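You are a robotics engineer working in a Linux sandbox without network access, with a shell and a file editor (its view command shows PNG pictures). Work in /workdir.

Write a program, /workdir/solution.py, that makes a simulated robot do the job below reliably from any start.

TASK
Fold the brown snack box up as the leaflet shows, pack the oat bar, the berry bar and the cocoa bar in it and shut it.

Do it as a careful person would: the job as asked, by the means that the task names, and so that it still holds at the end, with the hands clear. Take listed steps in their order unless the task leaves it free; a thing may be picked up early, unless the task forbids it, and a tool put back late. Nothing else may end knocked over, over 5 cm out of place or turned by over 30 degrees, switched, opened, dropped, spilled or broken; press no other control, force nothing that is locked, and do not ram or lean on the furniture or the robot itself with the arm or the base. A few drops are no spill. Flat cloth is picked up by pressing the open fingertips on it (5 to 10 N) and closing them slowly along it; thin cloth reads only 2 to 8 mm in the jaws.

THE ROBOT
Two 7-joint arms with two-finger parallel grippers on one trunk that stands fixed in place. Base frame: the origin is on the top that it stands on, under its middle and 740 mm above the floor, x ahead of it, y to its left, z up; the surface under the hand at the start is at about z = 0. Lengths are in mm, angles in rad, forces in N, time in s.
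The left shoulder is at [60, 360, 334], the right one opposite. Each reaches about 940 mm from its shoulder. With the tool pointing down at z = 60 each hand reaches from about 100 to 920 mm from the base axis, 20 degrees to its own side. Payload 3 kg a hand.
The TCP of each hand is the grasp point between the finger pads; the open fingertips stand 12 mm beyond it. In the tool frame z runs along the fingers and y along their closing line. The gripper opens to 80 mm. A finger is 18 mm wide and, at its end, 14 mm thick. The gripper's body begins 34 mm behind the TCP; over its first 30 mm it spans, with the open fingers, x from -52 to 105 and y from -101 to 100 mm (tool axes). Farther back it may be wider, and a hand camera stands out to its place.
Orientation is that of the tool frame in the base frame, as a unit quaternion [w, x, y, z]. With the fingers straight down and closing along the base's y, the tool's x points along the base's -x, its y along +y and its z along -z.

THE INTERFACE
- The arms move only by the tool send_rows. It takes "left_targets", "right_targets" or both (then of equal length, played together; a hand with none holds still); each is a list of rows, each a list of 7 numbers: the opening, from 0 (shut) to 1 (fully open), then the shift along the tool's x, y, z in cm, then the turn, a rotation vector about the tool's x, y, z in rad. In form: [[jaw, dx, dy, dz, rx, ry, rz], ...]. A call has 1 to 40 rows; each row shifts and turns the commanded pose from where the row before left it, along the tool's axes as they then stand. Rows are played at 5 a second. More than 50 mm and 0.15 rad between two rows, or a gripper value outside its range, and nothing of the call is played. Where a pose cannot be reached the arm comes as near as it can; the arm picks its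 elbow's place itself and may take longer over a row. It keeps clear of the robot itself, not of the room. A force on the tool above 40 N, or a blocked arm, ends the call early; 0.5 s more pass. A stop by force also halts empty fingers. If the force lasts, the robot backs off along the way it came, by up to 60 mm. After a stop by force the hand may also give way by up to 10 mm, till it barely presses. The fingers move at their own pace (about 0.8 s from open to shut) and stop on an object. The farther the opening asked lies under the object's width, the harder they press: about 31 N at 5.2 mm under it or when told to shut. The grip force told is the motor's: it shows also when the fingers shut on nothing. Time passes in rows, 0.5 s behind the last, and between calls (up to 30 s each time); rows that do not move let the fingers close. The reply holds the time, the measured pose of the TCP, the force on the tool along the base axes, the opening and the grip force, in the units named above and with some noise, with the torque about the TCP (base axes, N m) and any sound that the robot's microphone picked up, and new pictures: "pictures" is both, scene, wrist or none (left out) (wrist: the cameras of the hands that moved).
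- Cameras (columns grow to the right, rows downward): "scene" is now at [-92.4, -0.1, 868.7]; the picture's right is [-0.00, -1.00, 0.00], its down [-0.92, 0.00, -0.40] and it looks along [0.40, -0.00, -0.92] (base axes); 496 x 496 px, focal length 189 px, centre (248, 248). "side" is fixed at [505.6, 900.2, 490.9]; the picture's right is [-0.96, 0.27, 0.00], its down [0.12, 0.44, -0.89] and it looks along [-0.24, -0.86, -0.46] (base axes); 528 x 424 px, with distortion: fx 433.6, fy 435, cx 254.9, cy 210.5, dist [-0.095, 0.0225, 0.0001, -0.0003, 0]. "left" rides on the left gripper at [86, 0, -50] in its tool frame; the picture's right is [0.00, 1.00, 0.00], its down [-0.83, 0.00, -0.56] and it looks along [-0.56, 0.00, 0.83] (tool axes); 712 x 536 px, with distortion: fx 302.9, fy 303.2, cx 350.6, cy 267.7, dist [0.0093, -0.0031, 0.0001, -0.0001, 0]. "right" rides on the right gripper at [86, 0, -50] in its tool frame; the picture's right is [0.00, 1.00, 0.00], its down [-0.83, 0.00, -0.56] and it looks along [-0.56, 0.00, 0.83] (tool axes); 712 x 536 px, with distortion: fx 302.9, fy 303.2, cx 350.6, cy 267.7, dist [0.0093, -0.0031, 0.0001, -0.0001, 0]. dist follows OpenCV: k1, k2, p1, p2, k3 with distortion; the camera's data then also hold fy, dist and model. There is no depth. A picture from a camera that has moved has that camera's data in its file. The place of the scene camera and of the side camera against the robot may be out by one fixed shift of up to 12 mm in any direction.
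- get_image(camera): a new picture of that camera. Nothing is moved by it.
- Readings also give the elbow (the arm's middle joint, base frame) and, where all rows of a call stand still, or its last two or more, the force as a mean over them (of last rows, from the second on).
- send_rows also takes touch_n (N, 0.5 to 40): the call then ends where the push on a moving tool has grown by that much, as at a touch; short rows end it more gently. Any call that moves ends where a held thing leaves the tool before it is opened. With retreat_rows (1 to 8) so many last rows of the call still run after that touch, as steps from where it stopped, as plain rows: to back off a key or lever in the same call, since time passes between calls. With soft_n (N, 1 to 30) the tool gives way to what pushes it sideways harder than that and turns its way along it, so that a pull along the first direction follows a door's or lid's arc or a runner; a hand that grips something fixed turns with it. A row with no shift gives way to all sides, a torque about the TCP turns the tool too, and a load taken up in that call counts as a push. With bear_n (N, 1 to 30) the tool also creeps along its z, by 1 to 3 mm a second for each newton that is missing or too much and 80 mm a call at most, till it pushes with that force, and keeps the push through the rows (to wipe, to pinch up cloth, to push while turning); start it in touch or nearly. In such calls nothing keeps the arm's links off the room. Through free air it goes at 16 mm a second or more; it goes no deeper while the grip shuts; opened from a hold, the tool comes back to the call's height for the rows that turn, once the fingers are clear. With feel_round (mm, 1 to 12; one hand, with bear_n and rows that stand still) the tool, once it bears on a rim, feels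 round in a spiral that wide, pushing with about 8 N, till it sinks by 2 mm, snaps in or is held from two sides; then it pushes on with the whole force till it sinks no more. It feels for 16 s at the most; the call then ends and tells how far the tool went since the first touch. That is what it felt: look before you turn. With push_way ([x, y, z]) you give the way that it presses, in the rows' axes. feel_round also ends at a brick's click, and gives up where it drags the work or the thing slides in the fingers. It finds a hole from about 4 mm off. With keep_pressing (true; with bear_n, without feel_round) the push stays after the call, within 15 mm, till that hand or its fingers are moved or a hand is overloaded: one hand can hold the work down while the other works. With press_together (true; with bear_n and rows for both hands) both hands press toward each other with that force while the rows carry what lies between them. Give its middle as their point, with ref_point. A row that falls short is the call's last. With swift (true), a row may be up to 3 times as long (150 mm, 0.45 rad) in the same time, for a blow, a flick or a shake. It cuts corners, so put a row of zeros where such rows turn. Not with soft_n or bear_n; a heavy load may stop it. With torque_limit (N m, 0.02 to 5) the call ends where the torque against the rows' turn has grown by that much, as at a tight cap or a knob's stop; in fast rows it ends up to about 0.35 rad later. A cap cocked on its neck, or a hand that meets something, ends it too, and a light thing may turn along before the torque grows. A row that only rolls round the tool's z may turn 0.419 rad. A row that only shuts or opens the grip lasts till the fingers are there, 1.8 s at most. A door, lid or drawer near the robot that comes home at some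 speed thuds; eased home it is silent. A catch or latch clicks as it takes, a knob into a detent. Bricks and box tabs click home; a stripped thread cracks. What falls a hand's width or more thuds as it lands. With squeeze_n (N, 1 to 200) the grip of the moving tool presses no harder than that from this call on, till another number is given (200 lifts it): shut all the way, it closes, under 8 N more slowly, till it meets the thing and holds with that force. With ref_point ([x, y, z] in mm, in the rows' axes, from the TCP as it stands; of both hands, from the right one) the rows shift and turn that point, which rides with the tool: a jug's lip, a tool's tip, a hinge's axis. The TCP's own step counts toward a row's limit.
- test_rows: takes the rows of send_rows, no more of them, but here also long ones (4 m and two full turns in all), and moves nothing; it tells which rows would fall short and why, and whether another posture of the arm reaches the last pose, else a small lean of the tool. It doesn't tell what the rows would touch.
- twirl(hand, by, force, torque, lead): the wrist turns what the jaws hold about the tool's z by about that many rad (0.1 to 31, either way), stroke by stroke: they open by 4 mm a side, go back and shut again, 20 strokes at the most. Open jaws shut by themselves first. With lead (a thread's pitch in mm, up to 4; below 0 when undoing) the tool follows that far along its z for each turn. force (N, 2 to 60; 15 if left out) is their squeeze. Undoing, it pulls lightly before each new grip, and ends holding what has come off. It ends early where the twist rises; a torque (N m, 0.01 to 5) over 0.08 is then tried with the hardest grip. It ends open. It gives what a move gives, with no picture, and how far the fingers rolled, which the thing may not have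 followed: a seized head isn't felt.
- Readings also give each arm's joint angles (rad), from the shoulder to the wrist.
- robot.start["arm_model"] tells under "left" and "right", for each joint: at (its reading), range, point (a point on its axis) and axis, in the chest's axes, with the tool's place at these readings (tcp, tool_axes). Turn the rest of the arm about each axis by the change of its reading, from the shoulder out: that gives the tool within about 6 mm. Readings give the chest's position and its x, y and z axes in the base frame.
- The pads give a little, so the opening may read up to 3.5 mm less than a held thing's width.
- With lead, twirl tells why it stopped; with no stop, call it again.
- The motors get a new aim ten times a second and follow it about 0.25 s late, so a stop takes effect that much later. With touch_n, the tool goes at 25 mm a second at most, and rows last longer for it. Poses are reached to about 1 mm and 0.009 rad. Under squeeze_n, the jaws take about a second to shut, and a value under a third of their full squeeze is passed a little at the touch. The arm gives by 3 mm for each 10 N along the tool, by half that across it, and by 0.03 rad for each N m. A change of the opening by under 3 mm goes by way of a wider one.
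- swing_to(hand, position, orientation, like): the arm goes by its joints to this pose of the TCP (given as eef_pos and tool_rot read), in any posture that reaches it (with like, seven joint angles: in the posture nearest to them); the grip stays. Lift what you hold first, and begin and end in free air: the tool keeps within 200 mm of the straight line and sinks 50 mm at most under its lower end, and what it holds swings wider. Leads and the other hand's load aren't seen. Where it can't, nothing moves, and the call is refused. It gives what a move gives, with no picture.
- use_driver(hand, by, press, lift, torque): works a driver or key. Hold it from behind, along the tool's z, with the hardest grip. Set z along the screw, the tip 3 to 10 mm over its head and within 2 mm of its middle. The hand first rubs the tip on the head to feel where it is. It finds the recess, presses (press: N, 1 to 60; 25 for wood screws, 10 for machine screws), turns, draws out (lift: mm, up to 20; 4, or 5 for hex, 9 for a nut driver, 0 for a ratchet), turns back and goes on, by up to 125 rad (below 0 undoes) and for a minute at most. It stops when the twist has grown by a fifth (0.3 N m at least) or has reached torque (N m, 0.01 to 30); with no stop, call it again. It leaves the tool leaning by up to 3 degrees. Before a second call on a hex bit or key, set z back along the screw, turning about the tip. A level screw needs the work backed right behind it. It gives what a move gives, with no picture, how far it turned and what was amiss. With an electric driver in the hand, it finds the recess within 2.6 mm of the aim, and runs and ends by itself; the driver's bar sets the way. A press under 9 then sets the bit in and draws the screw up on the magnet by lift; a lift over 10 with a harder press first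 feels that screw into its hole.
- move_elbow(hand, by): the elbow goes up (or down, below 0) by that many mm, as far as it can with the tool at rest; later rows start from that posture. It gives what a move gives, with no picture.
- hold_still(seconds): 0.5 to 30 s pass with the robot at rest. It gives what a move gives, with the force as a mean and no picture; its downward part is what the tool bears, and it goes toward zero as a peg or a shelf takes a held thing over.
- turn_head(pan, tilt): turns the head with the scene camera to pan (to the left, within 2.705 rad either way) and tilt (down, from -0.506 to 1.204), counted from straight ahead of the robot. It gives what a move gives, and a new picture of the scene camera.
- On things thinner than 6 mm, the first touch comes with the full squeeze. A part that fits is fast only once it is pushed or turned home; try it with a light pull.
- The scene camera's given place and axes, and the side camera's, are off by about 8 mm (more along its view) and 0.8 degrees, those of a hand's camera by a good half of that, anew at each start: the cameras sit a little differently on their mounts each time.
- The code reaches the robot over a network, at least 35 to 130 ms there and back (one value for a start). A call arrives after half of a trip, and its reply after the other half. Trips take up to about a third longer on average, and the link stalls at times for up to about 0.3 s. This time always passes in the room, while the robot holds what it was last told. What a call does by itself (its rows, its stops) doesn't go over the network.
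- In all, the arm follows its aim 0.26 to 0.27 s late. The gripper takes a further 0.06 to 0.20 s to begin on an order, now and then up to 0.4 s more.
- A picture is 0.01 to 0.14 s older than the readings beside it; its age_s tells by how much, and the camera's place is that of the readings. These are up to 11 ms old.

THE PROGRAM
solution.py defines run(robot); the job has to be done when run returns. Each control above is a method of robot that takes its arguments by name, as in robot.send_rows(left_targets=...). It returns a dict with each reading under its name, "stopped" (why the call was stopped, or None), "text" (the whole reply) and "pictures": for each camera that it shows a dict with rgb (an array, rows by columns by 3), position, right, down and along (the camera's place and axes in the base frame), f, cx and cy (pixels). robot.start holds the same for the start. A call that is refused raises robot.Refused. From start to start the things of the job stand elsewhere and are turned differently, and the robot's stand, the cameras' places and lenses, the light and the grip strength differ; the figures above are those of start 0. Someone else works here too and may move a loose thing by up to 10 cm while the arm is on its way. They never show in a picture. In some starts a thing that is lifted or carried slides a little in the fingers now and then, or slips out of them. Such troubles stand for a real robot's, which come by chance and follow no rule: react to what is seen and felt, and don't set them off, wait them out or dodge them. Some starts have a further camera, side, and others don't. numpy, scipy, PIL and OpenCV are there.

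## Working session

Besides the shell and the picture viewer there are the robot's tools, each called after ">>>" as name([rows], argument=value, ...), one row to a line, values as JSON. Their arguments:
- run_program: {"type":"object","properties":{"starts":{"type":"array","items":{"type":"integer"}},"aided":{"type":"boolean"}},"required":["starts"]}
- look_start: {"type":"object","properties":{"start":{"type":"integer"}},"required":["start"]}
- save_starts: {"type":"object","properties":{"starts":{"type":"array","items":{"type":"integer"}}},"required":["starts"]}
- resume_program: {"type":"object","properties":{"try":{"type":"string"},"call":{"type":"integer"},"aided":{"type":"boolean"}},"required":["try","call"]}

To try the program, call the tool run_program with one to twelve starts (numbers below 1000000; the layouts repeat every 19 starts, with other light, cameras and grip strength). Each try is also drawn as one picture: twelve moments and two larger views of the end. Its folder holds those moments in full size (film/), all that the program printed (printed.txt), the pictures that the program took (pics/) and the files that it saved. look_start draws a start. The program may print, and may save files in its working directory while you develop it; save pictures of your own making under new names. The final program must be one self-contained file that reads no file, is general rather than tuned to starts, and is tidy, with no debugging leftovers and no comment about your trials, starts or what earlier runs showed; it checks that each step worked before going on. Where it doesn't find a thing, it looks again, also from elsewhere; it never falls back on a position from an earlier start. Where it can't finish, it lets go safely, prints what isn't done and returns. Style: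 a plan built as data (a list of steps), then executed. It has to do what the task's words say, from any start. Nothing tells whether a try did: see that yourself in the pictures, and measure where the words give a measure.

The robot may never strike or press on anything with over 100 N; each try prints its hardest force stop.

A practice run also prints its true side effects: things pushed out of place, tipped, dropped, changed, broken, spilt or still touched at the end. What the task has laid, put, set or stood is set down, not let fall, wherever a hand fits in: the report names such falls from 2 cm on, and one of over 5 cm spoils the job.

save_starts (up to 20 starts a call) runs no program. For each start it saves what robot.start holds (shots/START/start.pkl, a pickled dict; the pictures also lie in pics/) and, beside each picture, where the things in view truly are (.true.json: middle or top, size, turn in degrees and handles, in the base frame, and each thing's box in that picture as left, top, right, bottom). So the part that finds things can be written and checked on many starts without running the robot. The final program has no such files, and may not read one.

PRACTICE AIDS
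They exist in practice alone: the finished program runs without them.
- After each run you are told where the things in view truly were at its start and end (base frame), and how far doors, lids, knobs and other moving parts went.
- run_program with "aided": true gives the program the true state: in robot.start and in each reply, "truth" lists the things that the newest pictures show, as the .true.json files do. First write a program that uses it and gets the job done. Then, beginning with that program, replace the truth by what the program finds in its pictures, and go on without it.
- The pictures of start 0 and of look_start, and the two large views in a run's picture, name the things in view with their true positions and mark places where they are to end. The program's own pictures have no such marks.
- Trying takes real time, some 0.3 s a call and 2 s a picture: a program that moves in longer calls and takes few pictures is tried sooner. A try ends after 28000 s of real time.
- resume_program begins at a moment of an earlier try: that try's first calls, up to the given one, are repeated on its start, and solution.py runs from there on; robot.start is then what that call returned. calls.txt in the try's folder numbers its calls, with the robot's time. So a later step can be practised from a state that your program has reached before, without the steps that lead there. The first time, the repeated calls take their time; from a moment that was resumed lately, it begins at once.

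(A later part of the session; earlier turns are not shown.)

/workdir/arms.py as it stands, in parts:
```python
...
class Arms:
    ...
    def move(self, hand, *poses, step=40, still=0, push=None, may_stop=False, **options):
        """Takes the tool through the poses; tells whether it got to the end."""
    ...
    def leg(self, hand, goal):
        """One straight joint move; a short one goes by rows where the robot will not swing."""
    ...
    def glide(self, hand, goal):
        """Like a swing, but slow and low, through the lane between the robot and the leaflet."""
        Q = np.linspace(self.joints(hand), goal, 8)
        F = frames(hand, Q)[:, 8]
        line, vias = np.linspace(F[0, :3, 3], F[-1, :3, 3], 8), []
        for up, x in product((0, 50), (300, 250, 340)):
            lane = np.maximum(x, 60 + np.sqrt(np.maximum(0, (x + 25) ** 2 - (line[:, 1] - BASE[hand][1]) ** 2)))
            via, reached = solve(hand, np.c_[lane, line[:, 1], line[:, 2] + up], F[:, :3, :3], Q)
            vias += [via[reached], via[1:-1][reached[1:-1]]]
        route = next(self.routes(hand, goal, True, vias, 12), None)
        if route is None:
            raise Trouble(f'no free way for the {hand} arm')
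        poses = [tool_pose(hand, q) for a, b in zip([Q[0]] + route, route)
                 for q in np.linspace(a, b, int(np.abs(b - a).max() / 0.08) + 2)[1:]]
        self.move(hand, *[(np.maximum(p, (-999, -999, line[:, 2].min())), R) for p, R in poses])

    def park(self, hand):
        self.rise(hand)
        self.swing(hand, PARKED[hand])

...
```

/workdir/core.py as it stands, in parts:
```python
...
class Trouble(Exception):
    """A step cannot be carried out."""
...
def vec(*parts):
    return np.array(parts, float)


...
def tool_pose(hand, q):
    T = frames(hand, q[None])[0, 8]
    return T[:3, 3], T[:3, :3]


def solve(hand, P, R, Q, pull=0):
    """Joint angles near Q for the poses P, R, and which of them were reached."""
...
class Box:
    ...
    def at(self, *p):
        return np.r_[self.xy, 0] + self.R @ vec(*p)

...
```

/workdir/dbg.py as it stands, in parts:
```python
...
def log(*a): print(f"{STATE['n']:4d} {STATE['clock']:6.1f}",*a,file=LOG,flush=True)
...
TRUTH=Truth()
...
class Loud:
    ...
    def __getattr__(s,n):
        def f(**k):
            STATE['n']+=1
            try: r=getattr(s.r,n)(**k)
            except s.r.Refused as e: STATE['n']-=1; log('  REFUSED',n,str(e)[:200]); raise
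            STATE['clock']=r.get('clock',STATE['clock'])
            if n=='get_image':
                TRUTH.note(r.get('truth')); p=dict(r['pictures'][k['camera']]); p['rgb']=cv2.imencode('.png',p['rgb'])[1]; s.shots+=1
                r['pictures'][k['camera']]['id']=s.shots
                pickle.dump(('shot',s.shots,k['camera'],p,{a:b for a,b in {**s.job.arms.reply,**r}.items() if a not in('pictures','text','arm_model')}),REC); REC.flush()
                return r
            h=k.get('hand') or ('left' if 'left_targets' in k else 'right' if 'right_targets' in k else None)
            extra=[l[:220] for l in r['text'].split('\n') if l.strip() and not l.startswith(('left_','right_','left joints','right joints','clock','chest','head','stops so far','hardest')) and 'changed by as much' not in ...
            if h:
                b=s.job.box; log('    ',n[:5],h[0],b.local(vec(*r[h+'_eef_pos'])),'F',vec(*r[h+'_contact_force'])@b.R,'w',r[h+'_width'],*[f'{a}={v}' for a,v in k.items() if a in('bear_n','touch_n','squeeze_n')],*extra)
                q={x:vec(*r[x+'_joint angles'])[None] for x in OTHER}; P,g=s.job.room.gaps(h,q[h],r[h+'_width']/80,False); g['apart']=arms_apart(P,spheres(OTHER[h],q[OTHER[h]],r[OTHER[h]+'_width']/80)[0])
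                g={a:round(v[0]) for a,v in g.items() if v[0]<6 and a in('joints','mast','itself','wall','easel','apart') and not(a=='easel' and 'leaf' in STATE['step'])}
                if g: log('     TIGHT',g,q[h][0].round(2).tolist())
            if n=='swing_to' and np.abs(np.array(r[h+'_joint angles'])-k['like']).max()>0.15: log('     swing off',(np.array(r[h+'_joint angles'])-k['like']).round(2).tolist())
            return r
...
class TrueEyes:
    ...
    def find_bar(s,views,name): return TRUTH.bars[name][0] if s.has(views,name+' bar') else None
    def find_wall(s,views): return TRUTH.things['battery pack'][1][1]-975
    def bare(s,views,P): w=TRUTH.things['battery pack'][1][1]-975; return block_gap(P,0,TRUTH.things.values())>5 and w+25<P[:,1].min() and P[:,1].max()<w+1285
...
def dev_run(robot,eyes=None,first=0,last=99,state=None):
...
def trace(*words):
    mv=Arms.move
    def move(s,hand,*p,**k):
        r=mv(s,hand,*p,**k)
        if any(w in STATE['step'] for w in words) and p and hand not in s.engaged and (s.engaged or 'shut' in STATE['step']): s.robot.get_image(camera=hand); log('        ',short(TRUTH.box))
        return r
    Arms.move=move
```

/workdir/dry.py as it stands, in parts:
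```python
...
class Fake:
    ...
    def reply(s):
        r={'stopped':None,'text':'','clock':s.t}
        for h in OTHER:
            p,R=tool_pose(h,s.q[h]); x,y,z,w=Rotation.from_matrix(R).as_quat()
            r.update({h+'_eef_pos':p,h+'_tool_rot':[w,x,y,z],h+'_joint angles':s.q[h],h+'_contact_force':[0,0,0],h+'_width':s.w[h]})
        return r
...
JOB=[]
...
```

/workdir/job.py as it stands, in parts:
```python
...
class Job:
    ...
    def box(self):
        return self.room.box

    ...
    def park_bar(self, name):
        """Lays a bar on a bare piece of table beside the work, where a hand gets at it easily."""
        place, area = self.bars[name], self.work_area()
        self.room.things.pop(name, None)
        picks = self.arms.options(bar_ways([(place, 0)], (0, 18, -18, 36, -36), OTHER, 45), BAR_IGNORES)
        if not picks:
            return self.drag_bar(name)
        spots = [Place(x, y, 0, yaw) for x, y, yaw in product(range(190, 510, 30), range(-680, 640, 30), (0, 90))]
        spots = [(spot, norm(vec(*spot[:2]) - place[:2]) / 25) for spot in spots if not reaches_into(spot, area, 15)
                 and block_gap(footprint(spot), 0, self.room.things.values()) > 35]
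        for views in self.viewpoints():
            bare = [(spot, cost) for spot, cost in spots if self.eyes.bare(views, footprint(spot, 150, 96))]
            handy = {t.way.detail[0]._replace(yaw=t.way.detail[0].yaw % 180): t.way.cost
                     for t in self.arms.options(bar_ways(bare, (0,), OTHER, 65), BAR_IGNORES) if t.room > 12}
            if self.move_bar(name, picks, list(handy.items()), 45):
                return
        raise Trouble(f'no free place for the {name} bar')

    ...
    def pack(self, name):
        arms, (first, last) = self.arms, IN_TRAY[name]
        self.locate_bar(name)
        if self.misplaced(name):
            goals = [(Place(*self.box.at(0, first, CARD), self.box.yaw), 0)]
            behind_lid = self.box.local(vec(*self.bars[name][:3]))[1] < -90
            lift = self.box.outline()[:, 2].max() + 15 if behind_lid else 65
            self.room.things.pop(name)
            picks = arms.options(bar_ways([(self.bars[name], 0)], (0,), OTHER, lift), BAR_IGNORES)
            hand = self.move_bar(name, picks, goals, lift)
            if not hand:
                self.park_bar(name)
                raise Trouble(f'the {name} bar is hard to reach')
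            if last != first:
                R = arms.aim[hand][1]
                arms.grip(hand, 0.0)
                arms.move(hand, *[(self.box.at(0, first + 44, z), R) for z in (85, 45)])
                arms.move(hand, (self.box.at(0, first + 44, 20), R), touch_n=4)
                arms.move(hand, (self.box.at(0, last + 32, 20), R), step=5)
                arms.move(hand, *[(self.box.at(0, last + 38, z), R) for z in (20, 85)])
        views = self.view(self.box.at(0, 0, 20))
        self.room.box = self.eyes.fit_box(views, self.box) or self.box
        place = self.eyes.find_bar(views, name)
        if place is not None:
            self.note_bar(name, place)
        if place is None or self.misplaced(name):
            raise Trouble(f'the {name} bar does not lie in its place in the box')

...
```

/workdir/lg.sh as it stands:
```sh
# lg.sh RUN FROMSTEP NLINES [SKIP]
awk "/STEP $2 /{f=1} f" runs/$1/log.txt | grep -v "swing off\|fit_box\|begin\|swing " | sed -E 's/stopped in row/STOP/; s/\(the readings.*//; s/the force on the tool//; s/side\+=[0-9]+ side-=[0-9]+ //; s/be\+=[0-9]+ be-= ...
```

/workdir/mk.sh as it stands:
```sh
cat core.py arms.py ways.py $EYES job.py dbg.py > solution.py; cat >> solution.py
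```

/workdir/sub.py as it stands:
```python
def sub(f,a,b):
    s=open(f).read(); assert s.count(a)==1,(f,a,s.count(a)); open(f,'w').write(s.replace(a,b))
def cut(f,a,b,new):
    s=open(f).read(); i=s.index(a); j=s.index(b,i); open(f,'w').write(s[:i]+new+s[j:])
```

View /workdir/runs/092_start54/film/02_116s.png

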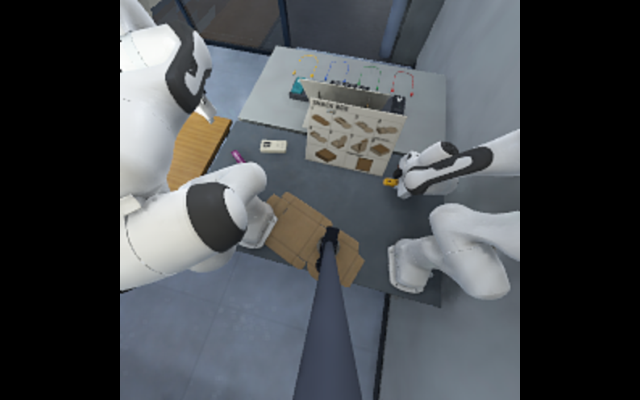

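```bash
cd /workdir; grep -n "find_wall" runs/092_start54/log.txt; grep -c TIGHT runs/09[02]*/log.txt; grep -h "leant" runs/*/log.txt runs/*/printed.txt | wc -l; grep -l "leant" runs/*/log.txt runs/*/printed.txt; cat dev.py | head -60
```

```text
19:  21   20.2    find_wall [10, 11, 12]  -555.0 0.0s
runs/090_start23/log.txt:14
runs/090_start27/log.txt:21
runs/090_start35/log.txt:0
runs/090_start36/log.txt:0
runs/092_start20/log.txt:1
runs/092_start42/log.txt:1
runs/092_start46/log.txt:0
runs/092_start54/log.txt:0
19
runs/091_start27/log.txt
runs/092_start54/log.txt
runs/024_start4/printed.txt
runs/038_start11/printed.txt
runs/046_start8/printed.txt
import numpy as np, json, cv2, pickle, glob, os
from PIL import Image
def loadpic(path):
    c=json.load(open(path+'.json')); c={k:(np.array(v) if isinstance(v,list) else v) for k,v in c.items()}
    c['rgb']=np.array(Image.open(path+'.png').convert('RGB')); return c
def project(c,P):
    P=np.asarray(P,float); d=P-c['position']
    z=d@c['along']; x=(d@c['right'])/z; y=(d@c['down'])/z
    if 'dist' in c:
        k1,k2,p1,p2,k3=c['dist']; r2=x*x+y*y; k=1+k1*r2+k2*r2*r2+k3*r2**3
        x,y=x*k+2*p1*x*y+p2*(r2+2*x*x), y*k+p1*(r2+2*y*y)+2*p2*x*y
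    return np.stack([c['f']*x+c['cx'],c.get('fy',c['f'])*y+c['cy']],-1),z
def ortho(c,o,yaw,xr,yr,z,res):
    xs=np.arange(xr[0],xr[1],res); ys=np.arange(yr[0],yr[1],res)
    X,Y=np.meshgrid(xs,ys,indexing='ij')
    cs,sn=np.cos(yaw),np.sin(yaw)
    P=np.stack([o[0]+cs*X-sn*Y,o[1]+sn*X+cs*Y,np.full_like(X,z)],-1)
    uv,d=project(c,P); uv[d<1]=-10
    return cv2.remap(c['rgb'],uv[...,0].astype('f4'),uv[...,1].astype('f4'),cv2.INTER_CUBIC)
```

```bash
cd /workdir; sh lg.sh 092_start54 18 48 | cut -c1-140; grep -B8 -A3 TROUBLE runs/092_start42/log.txt | head -14 | cut -c1-170;  grep -B8 -A3 TROUBLE runs/092_start20/log.txt | head -14 | cut -c1-170
```

```text
 566 1017.4 == STEP 18 pack oat real 1060 cpu 95
 568 1022.9 r [ 37.2 -609.5 369.8] F [1.2 0.1 0.5] w 40.2
 571 1027.3 r [-88.6 -50.2 35.6] F [ 0.3 0.8 -0.8] w 40.2
 572 1028.6 r [-88.3 -50.3 36. ] F [-1.2 -0. -0.7] w 2.7
 573 1032.0 r [ -70.4 -250.4 36.2] F [-0.5 0.2 0.3] w 2.5
 574 1033.3 r [-88.3 -50.5 36. ] F [ 0.2 0.6 -0.2] w 39.4
 575 1034.3 r [-88.4 -51. 84.9] F [-0.2 0.5 0.2] w 39.4
 580 1037.3 find_bar [132, 133, 134] oat [ 494. -409. 0. 90.] 0.0s
 581 1039.1 r [ 15.7 -410.7 370.1] F [0.5 0.6 0.3] w 51.7
 583 1042.1 find_bar [135] oat [ 494. -409. 0. 90.] 0.0s
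 584 1043.2 r [ 178.6 -442.3 59.3] F [-0.2 -0.1 -0.4] w 51.7
 585 1045.4 r [ 178.7 -441.9 18.6] F [ 0.7 0. -0.1] w 51.7 touch_n=4
 586 1047.5 r [ 178.6 -441.7 19.4] F [0.7 0.1 0.3] w 35.7 squeeze_n=16
 587 1048.9 r [ 179.4 -441.8 95. ] F [-0.2 -0.4 -0.5] w 35.7
 588 1052.4 r [ -0.5 -62. 95.4] F [ 0.6 -0.1 -0.8] w 35.7
 589 1053.6 r [ -0.1 -61.9 46.9] F [ 0. 0.2 -0.9] w 35.7
 590 1055.3 r [ 0.8 -62.7 22.6] F [-0.6 -0.3 -1.3] w 35.7 touch_n=3
 591 1056.9 r [ 0.7 -62.6 22.5] F [ 0.5 -1.2 -0.4] w 48.0 squeeze_n=200
 592 1058.0 r [ 0.3 -61.7 86.2] F [0.7 0.2 0. ] w 48.0
 593 1059.5 r [ 0.5 -61.5 86.2] F [-0.1 -0.5 -0.3] w 79.7
 595 1061.5 find_bar [136] oat [315. -30. 3. 179.] 0.0s
 595 1061.5 == STEP 19 pack berry real 1100 cpu 97
 599 1064.3 find_bar [137, 138, 139] berry [ 333. 580. 0. -128.] 0.0s
 600 1066.3 l [-34.2 497.1 379.6] F [0.3 0. 0.3] w 51.9
 602 1069.8 find_bar [140] berry [ 333. 580. 0. -128.] 0.0s
 603 1070.8 l [ 18.8 547.2 59.4] F [ 0.2 -0.8 -0.6] w 51.9
 604 1073.1 l [ 18.1 546.4 19.1] F [ 0.4 -0.3 -0.7] w 51.9 touch_n=4
 605 1075.1 l [ 18.2 546.4 19. ] F [-1.1 0.9 1. ] w 35.9 squeeze_n=16
 606 1077.0 l [ 18.5 547.6 83.4] F [ 0.4 -0.1 -1.2] w 35.9
 607 1081.8 l [ 0.2 0.2 89.3] F [-1. 0.3 0.1] w 35.9
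 608 1083.0 l [-0.7 -0.6 45.2] F [ 0.8 -0.1 -1. ] w 35.9
 609 1085.0 l [-0.2 -1.1 23.1] F [-0.3 -0.7 -0.3] w 35.9 touch_n=3
 610 1086.1 l [-0.2 -1.1 23.1] F [0.6 0.1 0.7] w 47.8 squeeze_n=200
 611 1087.1 l [-0.6 -0.1 84.6] F [-0.1 -0.6 -0.3] w 47.8
 612 1088.6 l [-0.1 -0.1 84.5] F [-0.3 -0.7 -0.3] w 0.0
 613 1089.8 l [ 0.7 45.3 44.9] F [0.3 0.1 0.6] w 0.0
 614 1091.8 l [ 1.3 44.3 22.1] F [ 0.2 -0.3 0.8] w 0.0 touch_n=4
 614 1091.8 !! TROUBLE the left hand was stopped: STOP 1 (left hand): changed by as much as was asked; the commanded pose now lies on the ro
 615 1092.8 l [-0.4 44.9 83.2] F [-0.5 -0.4 0. ] w 0.0
 616 1094.8 l [-0.3 45. 84.2] F [ 0.6 -0.4 -1. ] w 80.0
 623 1100.4 find_bar [143, 144, 145] berry [ 315. 32. 3. -180.] 0.0s
 624 1102.4 r [ 15.6 -410.5 370. ] F [-0.7 0.2 0.1] w 51.6
 626 1105.2 find_bar [146] berry [ 315. 32. 3. -180.] 0.0s
 627 1106.5 r [ 1.6 -0.3 62.8] F [-0.9 -0. 0.5] w 51.6
 628 1109.0 r [ 0.5 0.2 22.8] F [-0.5 0.3 0.4] w 51.6 touch_n=4
 628 1109.0 !! TROUBLE the right hand was stopped: STOP 1 (right hand): changed by as much as was asked; the commanded pose now lies on the 
 629 1110.1 r [ 1.2 -1.2 84. ] F [-0.2 0.3 -0.4] w 51.6
 630 1111.4 r [ 1.4 -1. 83.9] F [-0.8 -0. 1.3] w 80.0
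  34   42.3    find_bar [16, 17, 18] berry [ 327.  366.    0. -175.] 0.0s
  34   42.3    find_bar [16, 17, 18] cocoa [ 438. -478.    0.   58.] 0.0s
  34   42.3    begin 35 l[327,366,0,-175,-36]
  35   49.0      send_ l [-323.2  568.8  380.4] F [-0.4 -0.4 -0.5] w 52.0
  36   51.5      swing l [-187.4  466.4   92.5] F [ 0.4 -0.1 -0.5] w 52.0
  37   51.5    find_bar [19] berry [ 327.  366.    0. -175.] 0.0s
  38   52.4      send_ l [-185.4  466.5   64.2] F [-0.2  0.7 -0.4] w 52.0
  39   54.6      send_ l [-187.   466.3   30. ] F [-0.1 -0.3  1.1] w 52.0 touch_n=4
  39   54.6 !! TROUBLE the left hand was stopped: stopped in row 2 (left hand): the force on the tool changed by as much as was asked; the commanded pose now lies on the 
  40   55.6      send_ l [-187.3  467.3   84.6] F [0.3 0.2 0. ] w 52.0
  41   58.0      swing l [-323.4  568.4  379.5] F [-0.6  0.3  0.3] w 52.0
  44   58.0    find_bar [20, 21, 22] oat [551. 444.   0.  60.] 0.0s
--
 420  698.6          (281.4,-59.5,0.3) side+=90 side-=84 fe+=90 fe-=90 be+=87 be-=82 front=89 top=95 inner=64
  94  171.2      send_ r [ 131.3 -334.   369.8] F [0.2 0.3 0.2] w 0.0
  95  173.9      swing r [149.2  -0.8  82.4] F [-0.1 -0.4  0.8] w 0.0
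  95  173.9    begin 15 l[-60,30,0,-15] ma15
  95  173.9   REFUSED swing_to it found no way there; nothing moved
  95  173.9   REFUSED swing_to it found no way there; nothing moved
  95  173.9   REFUSED swing_to it found no way there; nothing moved
  95  173.9   REFUSED swing_to it found no way there; nothing moved
  95  173.9   REFUSED swing_to it found no way there; nothing moved
  95  173.9 !! TROUBLE no free way for the left arm
  96  177.9      send_ r [149.2  -1.   90.6] F [-0.8  0.7  0.2] w 0.0
  96  177.9    begin 127 r[0]
  97  179.5      send_ r [149.3  -0.8  90.7] F [-0.5 -0.3  0.8] w 79.8
--
 413  700.8          (284.9,-60.5,-0.1) side+=87 side-=87 fe+=89 fe-=84 be+=85 be-=82 front=62 top=62 inner=52
```

```bash
cd /workdir; python3 - <<'E'
from sub import *
cut('arms.py',"        poses = [tool_pose(hand, q) for a, b in zip([Q[0]] + route, route)","    def park(self, hand):",'''        for a, b in zip([Q[0]] + route, route):
            for q in np.linspace(a, b, int(np.abs(b - a).max() / 0.5) + 2)[1:]:
                p, R = tool_pose(hand, q)
                p[2] = max(p[2], line[:, 2].min())
                if not self.leg(hand, solve(hand, p[None], R[None], q[None])[0][0]):
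                    raise Trouble(f'no free way for the {hand} arm')

''')
sub('arms.py','"""Like a swing, but slow and low, through the lane between the robot and the leaflet."""','"""Like a swing, but low and in short legs, through the lane between the robot and the leaflet."""')
sub('job.py',"(0, 18, -18, 36, -36)","(0, 18, -18, 36, -30)")
sub('job.py',"""(self.box.at(0, first + 44, 20), R), touch_n=4)
                arms.move(hand, (self.box.at(0, last + 32, 20), R), step=5)
                arms.move(hand, *[(self.box.at(0, last + 38, z), R) for z in (20, 85)])""","""(self.box.at(0, first + 44, 24), R), touch_n=4)
                arms.move(hand, (self.box.at(0, last + 32, 24), R), step=5)
                arms.move(hand, *[(self.box.at(0, last + 38, z), R) for z in (24, 85)])""")
sub('dbg.py',"def find_wall(s,views): return TRUTH.things['battery pack'][1][1]-975","def find_wall(s,views): return TRUTH.things['battery pack'][1][1]-962")
sub('dbg.py',"if g: log('     TIGHT'","if g or 'leant' in r['text']: log('     TIGHT'")
E
cat dryall.sh; sed -n 1,200p dry.py | cut -c1-200 | head -70
```

```text
export OMP_NUM_THREADS=1 OPENBLAS_NUM_THREADS=1; echo "$@" | tr ' ' '\n' | xargs -P2 -I{} sh -c 'python3 dry.py {} 99 skip > /tmp/dry_{}.txt 2>&1'; for i in "$@"; do cut -c1-110 /tmp/dry_$i.txt | grep -v "^end\|find_things right {'wall"; grep "^end" /tmp/dry_$i.txt | cut -c1-40; done
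import sys,os,pickle
from lay2 import layout
S=int(sys.argv[1]); L=layout(S); start=pickle.load(open(f'shots/{S}/start.pkl','rb'))
src=''.join(open(f).read() for f in('core.py','arms.py','ways.py','job.py','dbg.py'))
os.makedirs(f'/tmp/dry{S}',exist_ok=True); os.chdir(f'/tmp/dry{S}'); exec(src)
TRUTH.note(list(L.values()))
class Fake:
    class Refused(Exception): pass
    def __init__(s): s.start=dict(start); s.q={h:vec(*start[h+'_joint angles']) for h in OTHER}; s.w={h:80 for h in OTHER}; s.t=0; s.start=s.reply()
    def reply(s):
        r={'stopped':None,'text':'','clock':s.t}
        for h in OTHER:
            p,R=tool_pose(h,s.q[h]); x,y,z,w=Rotation.from_matrix(R).as_quat()
            r.update({h+'_eef_pos':p,h+'_tool_rot':[w,x,y,z],h+'_joint angles':s.q[h],h+'_contact_force':[0,0,0],h+'_width':s.w[h]})
        return r
    def swing_to(s,hand,position,orientation,like): s.t+=1+np.abs(s.q[hand]-like).max(); s.q[hand]=vec(*like); return s.reply()
    def hold_still(s,seconds): s.t+=seconds; return s.reply()
    def send_rows(s,left_targets=None,right_targets=None,**k):
        h='left' if left_targets else 'right'; p,R=tool_pose(h,s.q[h]); worst={}; top=0
        for row in left_targets or right_targets:
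            assert 0<=row[0]<=1 and norm(row[1:4])<=5 and norm(row[4:])<=.15,row
            p=p+R@vec(*row[1:4])*10; R=R@Rotation.from_rotvec(row[4:]).as_matrix(); s.w[h]=row[0]*80; top=max(top,p[2]); s.t+=.2
            Q,ok=solve(h,p[None],R[None],s.q[h][None]); s.q[h]=Q[0]
            P,g=JOB[0].room.gaps(h,Q,row[0],False); g['apart']=arms_apart(P,spheres(OTHER[h],s.q[OTHER[h]][None],s.w[OTHER[h]]/80)[0])
            g['battery']=block_gap(P,RADIUS,TRUTH.things.values())
            for n,v in g.items():
                if v[0]<3 and n not in('box','table','ahead') and not(n=='easel' and 'leaf' in STATE['step']): worst[n]=round(min(worst.get(n,9),v[0]))
        if JOB[0].carrying and top>225: print('   high',STATE['step'],round(top))
        if worst: print('   tight',STATE['step'],h,worst)
        if k.get('squeeze_n')==16 or JOB[0].carrying: s.w[h]=35
        s.t+=.6; return s.reply()
JOB=[]
_init=Job.__init__
def init(s,r): _init(s,r); JOB.append(s)
Job.__init__=init
TrueEyes.take=lambda s,*c:[{'id':0,'camera':x,'seen':{'leaflet','oat bar','berry bar','cocoa bar'}} for x in c]
_fit=TrueEyes.fit_box
NOM={'side+':81,'side-':81,'front':88,'top':85,'inner':94,'back':32,'flap':59,'wing+':91,'wing-':91,'lid':92}
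def fit(s,views,box,panels=(),expected=None):
    if 'calib' in STATE['step'] or 'find' in STATE['step']: return TRUTH.box
    if expected:
        a={n:NOM.get(n,86) for n in expected}
        if 'raise_front' in STATE['step']: a={'front':48,'top':38,'inner':2}
        if 'shut' in STATE['step']: a['back']=88
        box=box.folded(a)
    g=block_gap(box.outline(),0,TRUTH.things.values())
    if g<5: print('   battery',STATE['step'],g)
    return box
TrueEyes.fit_box=TrueEyes.find_box=fit
Job.catch=lambda s,hand,lifter,push: (s.arms.move(hand,lifter.pose(lifter.edge.length+4,3),lifter.folding(45)),lifter.edge.length-2)[1]
_note=Job.note_bar
def note(s,n,p):
    if 'pack' in STATE['step'] and abs(s.box.local(vec(*p[:3]))[1])<3 and n=='berry': p=Place(*s.box.at(0,-25,3),p.yaw)
    if norm(vec(*p[:2])-TRUTH.bars[n][0][:2])>5 and p.z==0: print('   park',n,np.round(TRUTH.bars[n][0]),np.round(p))
    TRUTH.bars[n]=(p,0); _note(s,n,p)
Job.note_bar=note
_db=Job.drag_bar
def db(s,n): _db(s,n); p=TRUTH.bars[n][0]; TRUTH.bars[n]=(p._replace(x=p.x-15,y=p.y+45*np.sign(p.y-s.room.easel[0][1])),0); print('   dragged',n)
Job.drag_bar=db
_ml=Job.move_leaflet
def ml(s,goal):
    fl=s.eyes.find_leaflet; n=[0]
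    def f(v):
        n[0]+=1
        if n[0]==2:
            TRUTH.easel=goal; B=[b for b in [*TRUTH.things.values(),*[bar_block(p) for p,_ in TRUTH.bars.values()]]]
            P=np.array([c+R@(h*vec(a,b,-1)) for R,c,h in B for a in(-1,0,1) for b in(-1,0,1)]); g=easel_gap(P,0,*goal)
            if g<10 and 'aside' in STATE['step']: print('   leaflet near things',g)
        return fl(v)
    s.eyes.find_leaflet=f; _ml(s,goal); s.eyes.find_leaflet=fl
```

```bash
cd /workdir; python3 - <<'E'
from sub import *
sub('dry.py',"        s.t+=.6; return s.reply()","        s.t+=.6; return {**s.reply(),'text':'heard: click, click' if k.get('bear_n')==24 else ''}")
sub('dry.py',"s.q[hand]=vec(*like); return s.reply()","s.q[hand]=vec(*like); (JOB[0].carrying and position[2]>150) and print('   high',STATE['step'],round(position[2])); return s.reply()")
E
sh mk.sh <<'E'
def run(robot): trace('roll_over','shut'); dev_run(robot)
E
(sh dryall.sh $(seq 0 18) > /tmp/dryall.txt 2>&1 &)
```

```text
(no output)
```

>>> run_program(starts=[38,22,24,25,26], aided=true)

```text
start 38: the program ran to its end; ended at 1189 s after 716 calls; force stops 5, the hardest at 52 N; side effects: none; picture: runs/100_start38/film.png
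truly, at the start (base frame, mm): brown snack box middle [191.0, -192.0, 2.0], turned 169.0 degrees; oat bar middle [277.0, 389.0, 10.0], turned 148.0 degrees; brown snack box inside top [191.0, -194.0, 3.0], turned 169.0 degrees; berry bar middle [452.0, 433.0, 10.0], turned 47.0 degrees; cocoa bar middle [421.0, -520.0, 10.0], turned -11.0 degrees; battery pack middle [500.0, 270.0, 13.0], turned -168.0 degrees; leaflet middle [461.0, -100.0, 133.0], turned -82.0 degrees; brown snack box left back ear middle [277.0, -326.0, 2.0], turned to 0.0 degrees (shut 90.0, open 0.0); charging chart middle [761.0, -50.0, 133.0], turned 90.0 degrees; brown snack box left lid wing middle [245.0, -436.0, 2.0], turned to 0.0 degrees (shut 90.0, open 0.0); brown snack box left side middle [299.0, -213.0, 2.0], turned to 0.0 degrees (shut 90.0, open 0.0); brown snack box left front ear middle [322.0, -98.0, 2.0], turned to -0.0 degrees (shut 90.0, open 0.0); brown snack box back wall middle [169.0, -305.0, 2.0], turned to -0.0 degrees (shut 90.0, open 0.0)
truly, at the end (base frame, mm): brown snack box middle [313.0, 33.0, 2.0], turned -179.0 degrees; oat bar middle [318.0, -31.0, 13.0], turned 180.0 degrees; brown snack box inside top [313.0, 32.0, 3.0], turned -179.0 degrees; berry bar middle [314.0, 7.0, 13.0], turned 1.0 degrees; cocoa bar middle [311.0, 68.0, 13.0], turned 1.0 degrees; brown snack box lid flap middle [315.0, -75.0, 221.0], turned to 54.2 degrees (shut 90.0, open 0.0); brown snack box left lid wing middle [396.0, -70.0, 127.0], turned to 93.4 degrees (shut 90.0, open 0.0); brown snack box lid middle [315.0, -90.0, 124.0], turned to 40.1 degrees (shut 90.0, open 0.0); brown snack box right lid wing middle [233.0, -73.0, 127.0], turned to 90.2 degrees (shut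 90.0, open 0.0); brown snack box left back ear middle [375.0, -56.0, 25.0], turned to 86.7 degrees (shut 90.0, open 0.0); brown snack box left side middle [400.0, 34.0, 25.0], turned to 89.8 degrees (shut 90.0, open 0.0); brown snack box back wall middle [315.0, -74.0, 19.0], turned to 49.3 degrees (shut 90.0, open 0.0); brown snack box right back ear middle [254.0, -57.0, 25.0], turned to 86.7 degrees (shut 90.0, open 0.0); leaflet middle [516.0, -179.0, 133.0], turned -85.0 degrees; brown snack box wall top middle [312.0, 122.0, 49.0], turned to 86.5 degrees (shut 90.0, open 0.0); brown snack box left front ear middle [370.0, 123.0, 25.0], turned to 89.6 degrees (shut 90.0, open 0.0)
truly, parts that move: brown snack box left back ear turns from 90 (shut) to 0 (open) degrees: 0 at the start, -11 to 158 on the way, 86.7 at the end; brown snack box left lid wing turns from 90 (shut) to 0 (open) degrees: 0 at the start, 0 to 159.1 on the way, 93.4 at the end; brown snack box left side turns from 90 (shut) to 0 (open) degrees: 0 at the start, 0 to 139.8 on the way, 89.8 at the end; brown snack box left front ear turns from 90 (shut) to 0 (open) degrees: -0 at the start, -11 to 157.2 on the way, 89.6 at the end; brown snack box back wall turns from 90 (shut) to 0 (open) degrees: -0 at the start, -0.7 to 90.5 on the way, 49.3 at the end; brown snack box lid turns from 90 (shut) to 0 (open) degrees: 0 at the start, -2.1 to 74.8 on the way, 40.1 at the end; brown snack box lid flap turns from 90 (shut) to 0 (open) degrees: 0 at the start, 0 to 106.6 on the way, 54.2 at the end; brown snack box inner wall turns from 90 (shut) to 0 (open) degrees: 0 at the start, -1.6 to 108.1 on the way, 92.6 at the end
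   ! 633 21 shut: the right hand was stopped: stopped in row 6 (right hand): the force on the tool passed its limit at 46 N (the
   ! 665 21 shut: the right hand was stopped: stopped in row 22 (right hand): the force on the tool passed its limit at 45 N (th
   ! 680 21 shut: the right hand was stopped: stopped in row 22 (right hand): the force on the tool passed its limit at 49 N (th
   ! 695 21 shut: the right hand was stopped: stopped in row 22 (right hand): the force on the tool passed its limit at 51 N (th
   ! 710 21 shut: the right hand was stopped: stopped in row 22 (right hand): the force on the tool passed its limit at 52 N (th
FAILED 21 shut the lid the right hand was stopped: stopped in row 22 (right hand): the force on the tool passed its limit at 52 N (the readings are from after the stop); the commanded pose is now the measured one
end 716 1189 s; real 1063 cpu 103 (313.0,33.0,1.0) side+=90 side-=90 fe+=90 fe-=90 be+=87 be-=87 front=89 top=86 inner=93 back=49 lid=40 flap=54 wing+=93 wing-=90

start 22: the program ran to its end; ended at 1157 s after 709 calls; force stops 1, the hardest at 40 N; side effects: none; picture: runs/100_start22/film.png
truly, at the start (base frame, mm): brown snack box middle [163.0, 128.0, 2.0], turned 167.0 degrees; oat bar middle [401.0, 259.0, 10.0], turned -98.0 degrees; brown snack box inside top [163.0, 126.0, 3.0], turned 167.0 degrees; berry bar middle [277.0, 475.0, 10.0], turned -148.0 degrees; cocoa bar middle [487.0, -386.0, 10.0], turned -80.0 degrees; charging chart middle [761.0, 50.0, 133.0], turned 90.0 degrees; leaflet middle [473.0, -60.0, 133.0], turned -96.0 degrees; battery pack middle [500.0, 370.0, 13.0], turned -168.0 degrees; brown snack box inner wall middle [200.0, 292.0, 2.0], turned to 0.0 degrees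 (shut 90.0, open 0.0); brown snack box left front ear middle [296.0, 218.0, 2.0], turned to -0.0 degrees (shut 90.0, open 0.0); brown snack box wall top middle [195.0, 267.0, 2.0], turned to -0.0 degrees (shut 90.0, open 0.0); brown snack box front wall middle [189.0, 240.0, 2.0], turned to -0.0 degrees (shut 90.0, open 0.0)
truly, at the end (base frame, mm): brown snack box middle [252.0, 46.0, 2.0], turned -180.0 degrees; oat bar middle [253.0, -18.0, 13.0], turned -180.0 degrees; brown snack box inside top [252.0, 45.0, 3.0], turned -180.0 degrees; berry bar middle [253.0, 20.0, 13.0], turned -179.0 degrees; cocoa bar middle [251.0, 81.0, 13.0], turned 0.0 degrees; leaflet middle [475.0, -62.0, 133.0], turned -96.0 degrees
truly, parts that move: brown snack box inner wall turns from 90 (shut) to 0 (open) degrees: 0 at the start, -1.6 to 107.3 on the way, 91.5 at the end; brown snack box left front ear turns from 90 (shut) to 0 (open) degrees: -0 at the start, -11.2 to 159.3 on the way, 89.6 at the end; brown snack box wall top turns from 90 (shut) to 0 (open) degrees: -0 at the start, -0.2 to 97.9 on the way, 87.6 at the end; brown snack box front wall turns from 90 (shut) to 0 (open) degrees: -0 at the start, -0.1 to 90.6 on the way, 89.4 at the end; brown snack box left back ear turns from 90 (shut) to 0 (open) degrees: 0 at the start, -11.2 to 157.4 on the way, 89.4 at the end; brown snack box left side turns from 90 (shut) to 0 (open) degrees: 0 at the start, 0 to 139.9 on the way, 89.5 at the end; brown snack box left lid wing turns from 90 (shut) to 0 (open) degrees: 0 at the start, 0 to 158.9 on the way, 93.9 at the end; brown snack box back wall turns from 90 (shut) to 0 (open) degrees: -0 at the start, -0.3 to 90.5 on the way, 87.3 at the end
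   ! 408 14 raise_back: the left hand was stopped: stopped in row 15 (left hand): the force on the tool passed its limit at 40 N (the 
   ! 591 19 pack berry: the berry bar is hard to reach
end 709 1157 s; real 1032 cpu 100 (251.7,46.4,0.3) side+=90 side-=89 fe+=90 fe-=90 be+=89 be-=89 front=89 top=88 inner=92 back=87 lid=93 flap=87 wing+=94 wing-=91

start 24: the program ran to its end; ended at 1207 s after 714 calls; force stops 1, the hardest at 40 N; side effects: cs pack b was pushed out of place; picture: runs/100_start24/film.png
truly, at the start (base frame, mm): brown snack box middle [106.0, -195.0, 2.0], turned -174.0 degrees; oat bar middle [311.0, -134.0, 10.0], turned -123.0 degrees; brown snack box inside top [106.0, -197.0, 3.0], turned -174.0 degrees; berry bar middle [266.0, 200.0, 10.0], turned -150.0 degrees; cocoa bar middle [534.0, -467.0, 10.0], turned 150.0 degrees; leaflet middle [484.0, -136.0, 133.0], turned -88.0 degrees; charging chart middle [761.0, -150.0, 133.0], turned 90.0 degrees; brown snack box left lid wing middle [228.0, -413.0, 2.0], turned to 0.0 degrees (shut 90.0, open 0.0); battery pack middle [500.0, 170.0, 13.0], turned -168.0 degrees; brown snack box left back ear middle [227.0, -299.0, 2.0], turned to 0.0 degrees (shut 90.0, open 0.0); brown snack box lid flap middle [138.0, -525.0, 2.0], turned to 0.0 degrees (shut 90.0, open 0.0); brown snack box lid middle [128.0, -420.0, 2.0], turned to 0.0 degrees (shut 90.0, open 0.0); brown snack box back wall middle [117.0, -310.0, 2.0], turned to -0.0 degrees (shut 90.0, open 0.0); brown snack box left front ear middle [204.0, -68.0, 2.0], turned to -0.0 degrees (shut 90.0, open 0.0)
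truly, at the end (base frame, mm): brown snack box middle [279.0, 44.0, 2.0], turned 180.0 degrees; oat bar middle [276.0, -19.0, 13.0], turned 179.0 degrees; brown snack box inside top [279.0, 43.0, 3.0], turned 180.0 degrees; berry bar middle [282.0, 19.0, 13.0], turned 179.0 degrees; cocoa bar middle [280.0, 79.0, 13.0], turned 179.0 degrees; leaflet middle [483.0, -136.0, 133.0], turned -88.0 degrees
truly, parts that move: brown snack box left lid wing turns from 90 (shut) to 0 (open) degrees: 0 at the start, 0 to 158.5 on the way, 93.8 at the end; brown snack box left back ear turns from 90 (shut) to 0 (open) degrees: 0 at the start, -13 to 158.1 on the way, 89.4 at the end; brown snack box lid flap turns from 90 (shut) to 0 (open) degrees: 0 at the start, 0 to 107.5 on the way, 86.3 at the end; brown snack box lid turns from 90 (shut) to 0 (open) degrees: 0 at the start, -2 to 93.4 on the way, 93.4 at the end; brown snack box back wall turns from 90 (shut) to 0 (open) degrees: -0 at the start, -0.8 to 90.5 on the way, 87.4 at the end; brown snack box left front ear turns from 90 (shut) to 0 (open) degrees: -0 at the start, -13.1 to 158.6 on the way, 89.6 at the end; brown snack box left side turns from 90 (shut) to 0 (open) degrees: 0 at the start, 0 to 140.8 on the way, 89.6 at the end; brown snack box front wall turns from 90 (shut) to 0 (open) degrees: -0 at the start, -0 to 90.6 on the way, 89.4 at the end
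   ! 45 3 clear_bar oat: the oat bar is not in the fingers
   ! 195 8 fold_ear front ear-: the left hand was stopped: stopped in row 14 (right hand): the force on the tool passed its limit at 40 N (the
   ! 668 22 make_way_for_leaflet: the left hand was stopped: stopped in row 2 (left hand): the force on the tool changed by as much as was asked
end 714 1207 s; real 1069 cpu 137 (278.7,44.4,-0.3) side+=90 side-=89 fe+=90 fe-=90 be+=89 be-=89 front=89 top=88 inner=92 back=87 lid=93 flap=86 wing+=94 wing-=91

start 25: the program ran to its end; ended at 1380 s after 907 calls; force stops 4, the hardest at 57 N; side effects: cs pack b was pushed out of place; picture: runs/100_start25/film.png
truly, at the start (base frame, mm): brown snack box middle [120.0, -201.0, 2.0], turned -176.0 degrees; oat bar middle [157.0, 238.0, 10.0], turned -24.0 degrees; brown snack box inside top [120.0, -203.0, 3.0], turned -176.0 degrees; berry bar middle [320.0, 275.0, 10.0], turned -8.0 degrees; cocoa bar middle [426.0, -661.0, 10.0], turned -60.0 degrees; leaflet middle [388.0, -236.0, 133.0], turned -83.0 degrees; battery pack middle [450.0, 120.0, 13.0], turned -168.0 degrees; charging chart middle [711.0, -200.0, 133.0], turned 90.0 degrees; brown snack box left lid wing middle [237.0, -421.0, 2.0], turned to 0.0 degrees (shut 90.0, open 0.0); brown snack box left front ear middle [221.0, -76.0, 2.0], turned to -0.0 degrees (shut 90.0, open 0.0); brown snack box left side middle [230.0, -193.0, 2.0], turned to 0.0 degrees (shut 90.0, open 0.0); brown snack box left back ear middle [238.0, -307.0, 2.0], turned to 0.0 degrees (shut 90.0, open 0.0); brown snack box lid flap middle [144.0, -531.0, 2.0], turned to 0.0 degrees (shut 90.0, open 0.0); brown snack box lid middle [137.0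, -426.0, 2.0], turned to 0.0 degrees (shut 90.0, open 0.0); brown snack box back wall middle [128.0, -316.0, 2.0], turned to -0.0 degrees (shut 90.0, open 0.0); brown snack box front wall middle [111.0, -86.0, 2.0], turned to -0.0 degrees (shut 90.0, open 0.0)
truly, at the end (base frame, mm): brown snack box middle [165.0, 38.0, 2.0], turned 180.0 degrees; oat bar middle [168.0, -26.0, 13.0], turned 180.0 degrees; brown snack box inside top [165.0, 37.0, 3.0], turned 180.0 degrees; berry bar middle [164.0, 11.0, 13.0], turned 0.0 degrees; leaflet middle [515.0, -237.0, 133.0], turned -90.0 degrees
truly, parts that move: brown snack box left lid wing turns from 90 (shut) to 0 (open) degrees: 0 at the start, 0 to 158.2 on the way, 93.5 at the end; brown snack box left front ear turns from 90 (shut) to 0 (open) degrees: -0 at the start, -11.7 to 154.9 on the way, 89.6 at the end; brown snack box left side turns from 90 (shut) to 0 (open) degrees: 0 at the start, 0 to 140.1 on the way, 89.9 at the end; brown snack box left back ear turns from 90 (shut) to 0 (open) degrees: 0 at the start, -11.7 to 158.7 on the way, 89.4 at the end; brown snack box lid flap turns from 90 (shut) to 0 (open) degrees: 0 at the start, 0 to 104.7 on the way, 87.6 at the end; brown snack box lid turns from 90 (shut) to 0 (open) degrees: 0 at the start, -2 to 91.8 on the way, 91.8 at the end; brown snack box back wall turns from 90 (shut) to 0 (open) degrees: -0 at the start, -0.1 to 90.5 on the way, 87.2 at the end; brown snack box front wall turns from 90 (shut) to 0 (open) degrees: -0 at the start, -0 to 90.6 on the way, 89.4 at the end
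   ! 41 3 clear_bar oat: the oat bar is not where it was
   ! 188 8 fold_ear front ear-: the left hand was stopped: stopped in row 25 (right hand): the force on the tool passed its limit at 57 N (the
   ! 381 14 raise_back: the left hand was stopped: stopped in row 15 (left hand): the force on the tool passed its limit at 40 N (the 
   ! 478 17 fold_on_lid wing-: the left hand was stopped: stopped in row 2 (left hand): the force on the tool passed its limit at 40 N (the r
   ! 489 17 fold_on_lid wing-: the left hand was stopped: stopped in row 1 (left hand): the force on the tool passed its limit at 40 N (the r
   ! 714 23 put_leaflet_back: the leaflet does not follow the hand
   ! 761 23 put_leaflet_back: the leaflet does not follow the hand
   ! 809 23 put_leaflet_back: the leaflet does not follow the hand
   ! 857 23 put_leaflet_back: the leaflet does not follow the hand
   ! 905 23 put_leaflet_back: the leaflet does not follow the hand
FAILED 23 put the leaflet back the leaflet does not follow the hand
end 905 1380 s; real 1221 cpu 122 (164.8,38.2,0.0) side+=90 side-=89 fe+=90 fe-=90 be+=89 be-=89 front=89 top=86 inner=93 back=87 lid=92 flap=88 wing+=94 wing-=90

start 26: the program ran to its end; ended at 1237 s after 740 calls; force stops 5, the hardest at 56 N; side effects: none; picture: runs/100_start26/film.png
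truly, at the start (base frame, mm): brown snack box middle [89.0, -167.0, 2.0], turned 177.0 degrees; oat bar middle [234.0, 219.0, 10.0], turned -88.0 degrees; brown snack box inside top [89.0, -169.0, 3.0], turned 177.0 degrees; berry bar middle [334.0, 353.0, 10.0], turned 170.0 degrees; cocoa bar middle [393.0, -564.0, 10.0], turned -126.0 degrees; leaflet middle [405.0, -145.0, 133.0], turned -94.0 degrees; battery pack middle [500.0, 170.0, 13.0], turned -168.0 degrees; charging chart middle [761.0, -150.0, 133.0], turned 90.0 degrees
truly, at the end (base frame, mm): brown snack box middle [314.0, 31.0, 2.0], turned 180.0 degrees; oat bar middle [320.0, -34.0, 13.0], turned 180.0 degrees; brown snack box inside top [314.0, 29.0, 3.0], turned 180.0 degrees; berry bar middle [319.0, 4.0, 13.0], turned 180.0 degrees; cocoa bar middle [313.0, 67.0, 13.0], turned -1.0 degrees; brown snack box lid flap middle [314.0, -41.0, 225.0], turned to -1.8 degrees (shut 90.0, open 0.0); brown snack box left lid wing middle [396.0, -49.0, 121.0], turned to 89.7 degrees (shut 90.0, open 0.0); brown snack box lid middle [314.0, -68.0, 123.0], turned to 52.3 degrees (shut 90.0, open 0.0); brown snack box right lid wing middle [232.0, -49.0, 121.0], turned to 89.7 degrees (shut 90.0, open 0.0); brown snack box left back ear middle [374.0, -59.0, 25.0], turned to 86.5 degrees (shut 90.0, open 0.0); brown snack box left side middle [401.0, 30.0, 25.0], turned to 89.2 degrees (shut 90.0, open 0.0); brown snack box back wall middle [314.0, -75.0, 20.0], turned to 52.5 degrees (shut 90.0, open 0.0); leaflet middle [519.0, -145.0, 133.0], turned -91.0 degrees; brown snack box right back ear middle [253.0, -59.0, 25.0], turned to 86.6 degrees (shut 90.0, open 0.0); brown snack box wall top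 middle [314.0, 119.0, 49.0], turned to 86.2 degrees (shut 90.0, open 0.0); brown snack box left front ear middle [372.0, 119.0, 25.0], turned to 89.6 degrees (shut 90.0, open 0.0)
truly, parts that move: brown snack box left lid wing turns from 90 (shut) to 0 (open) degrees: 0 at the start, 0 to 158.1 on the way, 89.7 at the end; brown snack box left back ear turns from 90 (shut) to 0 (open) degrees: 0 at the start, -11.8 to 154.4 on the way, 86.5 at the end; brown snack box left side turns from 90 (shut) to 0 (open) degrees: 0 at the start, 0 to 140.2 on the way, 89.2 at the end; brown snack box lid turns from 90 (shut) to 0 (open) degrees: 0 at the start, -3 to 88.3 on the way, 52.3 at the end; brown snack box left front ear turns from 90 (shut) to 0 (open) degrees: -0 at the start, -11.8 to 155.4 on the way, 89.6 at the end; brown snack box front wall turns from 90 (shut) to 0 (open) degrees: -0 at the start, -0 to 90.6 on the way, 89.4 at the end; brown snack box wall top turns from 90 (shut) to 0 (open) degrees: -0 at the start, -0.3 to 97.7 on the way, 86.2 at the end; brown snack box inner wall turns from 90 (shut) to 0 (open) degrees: 0 at the start, 0 to 108.2 on the way, 92.9 at the end
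   ! 376 14 raise_back: the left hand was stopped: stopped in row 15 (left hand): the force on the tool passed its limit at 40 N (the 
   ! 459 16 fold_on_lid wing+: the right hand was stopped: stopped in row 7 (left hand): the force on the tool passed its limit at 40 N (the 
   ! 656 21 shut: the box is not where it was
   ! 685 21 shut: the right hand was stopped: stopped in row 22 (right hand): the force on the tool passed its limit at 54 N (th
   ! 702 21 shut: the right hand was stopped: stopped in row 21 (right hand): the force on the tool passed its limit at 46 N (th
   ! 733 21 shut: the right hand was stopped: stopped in row 21 (right hand): the force on the tool passed its limit at 56 N (th
FAILED 21 shut the lid the right hand was stopped: stopped in row 21 (right hand): the force on the tool passed its limit at 56 N (the readings are from after the stop); the commanded pose is now the measured one
end 740 1237 s; real 1118 cpu 113 (314.0,31.0,0.0) side+=89 side-=90 fe+=90 fe-=90 be+=86 be-=87 front=89 top=86 inner=93 back=52 lid=52 flap=-2 wing+=90 wing-=90
```

```bash
cd /workdir; cat /tmp/dryall.txt | cut -c1-120 | head -60; python3 - <<'E'
import pickle
for run in ('100_start24','100_start25'):
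    f=open(f'runs/{run}/looks.pkl','rb'); last={}
    try:
        while True:
            r=pickle.load(f)
            if r[0]=='call': step=r[6]
            if r[0]=='shot':
                for t in r[4].get('truth') or []:
                    if 'box' in t['name'] or ' bar' in t['name'] or t['name']=='leaflet' or 'centre' not in t: continue
                    c=(t['centre'],t.get('yaw')); k=t['name']+str(round(t['centre'][0]/300))
                    if last.get(k)!=c: print(run,r[1],k,c,step if last else ''); last[k]=c
    except EOFError: pass
E
```

```text
===== 0
   park oat [277. 389.   0. 148.] [340 520   0 180]
   high 9 pack cocoa 195
   high 9 pack cocoa 195
   high 9 pack cocoa 196
   high 9 pack cocoa 197
end 87 123 s; real 8 cpu 8 (316.0,33.0,0
===== 1
   park cocoa [ 271. -205.    0.   15.] [ 460 -260    0   90]
   park oat [264. 520.   0. 140.] [280 610   0  90]
   ! 54 7 pack oat: the oat bar is hard to reach
   high 9 pack cocoa 197
   high 9 pack cocoa 197
   high 9 pack cocoa 197
end 112 162 s; real 18 cpu 15 (316.0,33.
===== 2
   park oat [339. 349.   0. -95.] [370 430   0 180]
   dragged cocoa
   high 9 pack cocoa 196
   high 9 pack cocoa 197
   high 9 pack cocoa 196
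   high 9 pack cocoa 197
end 95 137 s; real 23 cpu 18 (316.0,33.0
===== 3
   park oat [401. 259.   0. -98.] [400 460   0 270]
   park berry [ 277.  475.    0. -148.] [340 520   0 180]
   ! 64 8 pack berry: the berry bar is hard to reach
   high 9 pack cocoa 194
   high 9 pack cocoa 206
   high 9 pack cocoa 197
end 103 152 s; real 21 cpu 18 (316.0,33.
===== 4
   park berry [ 327.  366.    0. -175.] [370 430   0 180]
   high 9 pack cocoa 197
   high 9 pack cocoa 195
   high 9 pack cocoa 207
   high 9 pack cocoa 197
end 78 110 s; real 12 cpu 10 (316.0,33.0
===== 5
   park oat [ 311. -134.    0. -123.] [460 340   0  90]
   park berry [ 266.  200.    0. -150.] [ 430 -530    0  180]
   high 8 pack berry 195
   high 8 pack berry 195
   high 8 pack berry 196
   high 8 pack berry 197
   high 9 pack cocoa 201
   high 9 pack cocoa 194
   high 9 pack cocoa 196
   high 9 pack cocoa 197
   high 9 pack cocoa 196
   high 9 pack cocoa 197
end 110 156 s; real 77 cpu 32 (316.0,33.
===== 6
   park oat [157. 238.   0. -24.] [460 280   0 270]
   park berry [320. 275.   0.  -8.] [ 490 -560    0  270]
   high 8 pack berry 194
   high 8 pack berry 200
   high 8 pack berry 197
   high 9 pack cocoa 195
   high 9 pack cocoa 209
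100_start24 4 charging chart3 ([761.0, -150.0, 133.0], 90.0) 
100_start24 4 battery pack2 ([500.0, 170.0, 13.0], -168.0) 0 find_things
100_start24 160 battery pack2 ([507.0, 312.0, 13.0], 177.0) 23 put_leaflet_back
100_start24 162 espresso lid0 ([114.0, 682.0, 7.0], 27.0) 23 put_leaflet_back
100_start25 4 charging chart2 ([711.0, -200.0, 133.0], 90.0) 
100_start25 17 battery pack2 ([450.0, 120.0, 13.0], -168.0) 3 clear_bar oat
100_start25 17 espresso lid0 ([64.0, 632.0, 7.0], 27.0) 3 clear_bar oat
100_start25 17 espresso lid0 ([-35.0, 631.0, 7.0], 87.0) 3 clear_bar oat
100_start25 18 espresso lid0 ([64.0, 632.0, 7.0], 27.0) 3 clear_bar oat
100_start25 98 battery pack1 ([405.0, 95.0, 13.0], -146.0) 16 fold_on_lid wing+
100_start25 108 battery pack1 ([405.0, 94.0, 13.0], -145.0) 17 fold_on_lid wing-
100_start25 111 battery pack2 ([457.0, 120.0, 13.0], -155.0) 17 fold_on_lid wing-
100_start25 118 battery pack2 ([512.0, 27.0, 13.0], -107.0) 18 pack oat
100_start25 127 battery pack3 ([910.0, -510.0, 28.0], 90.0) 19 pack berry
100_start25 127 charging chart2 ([730.0, -198.0, 133.0], 90.0) 19 pack berry
```

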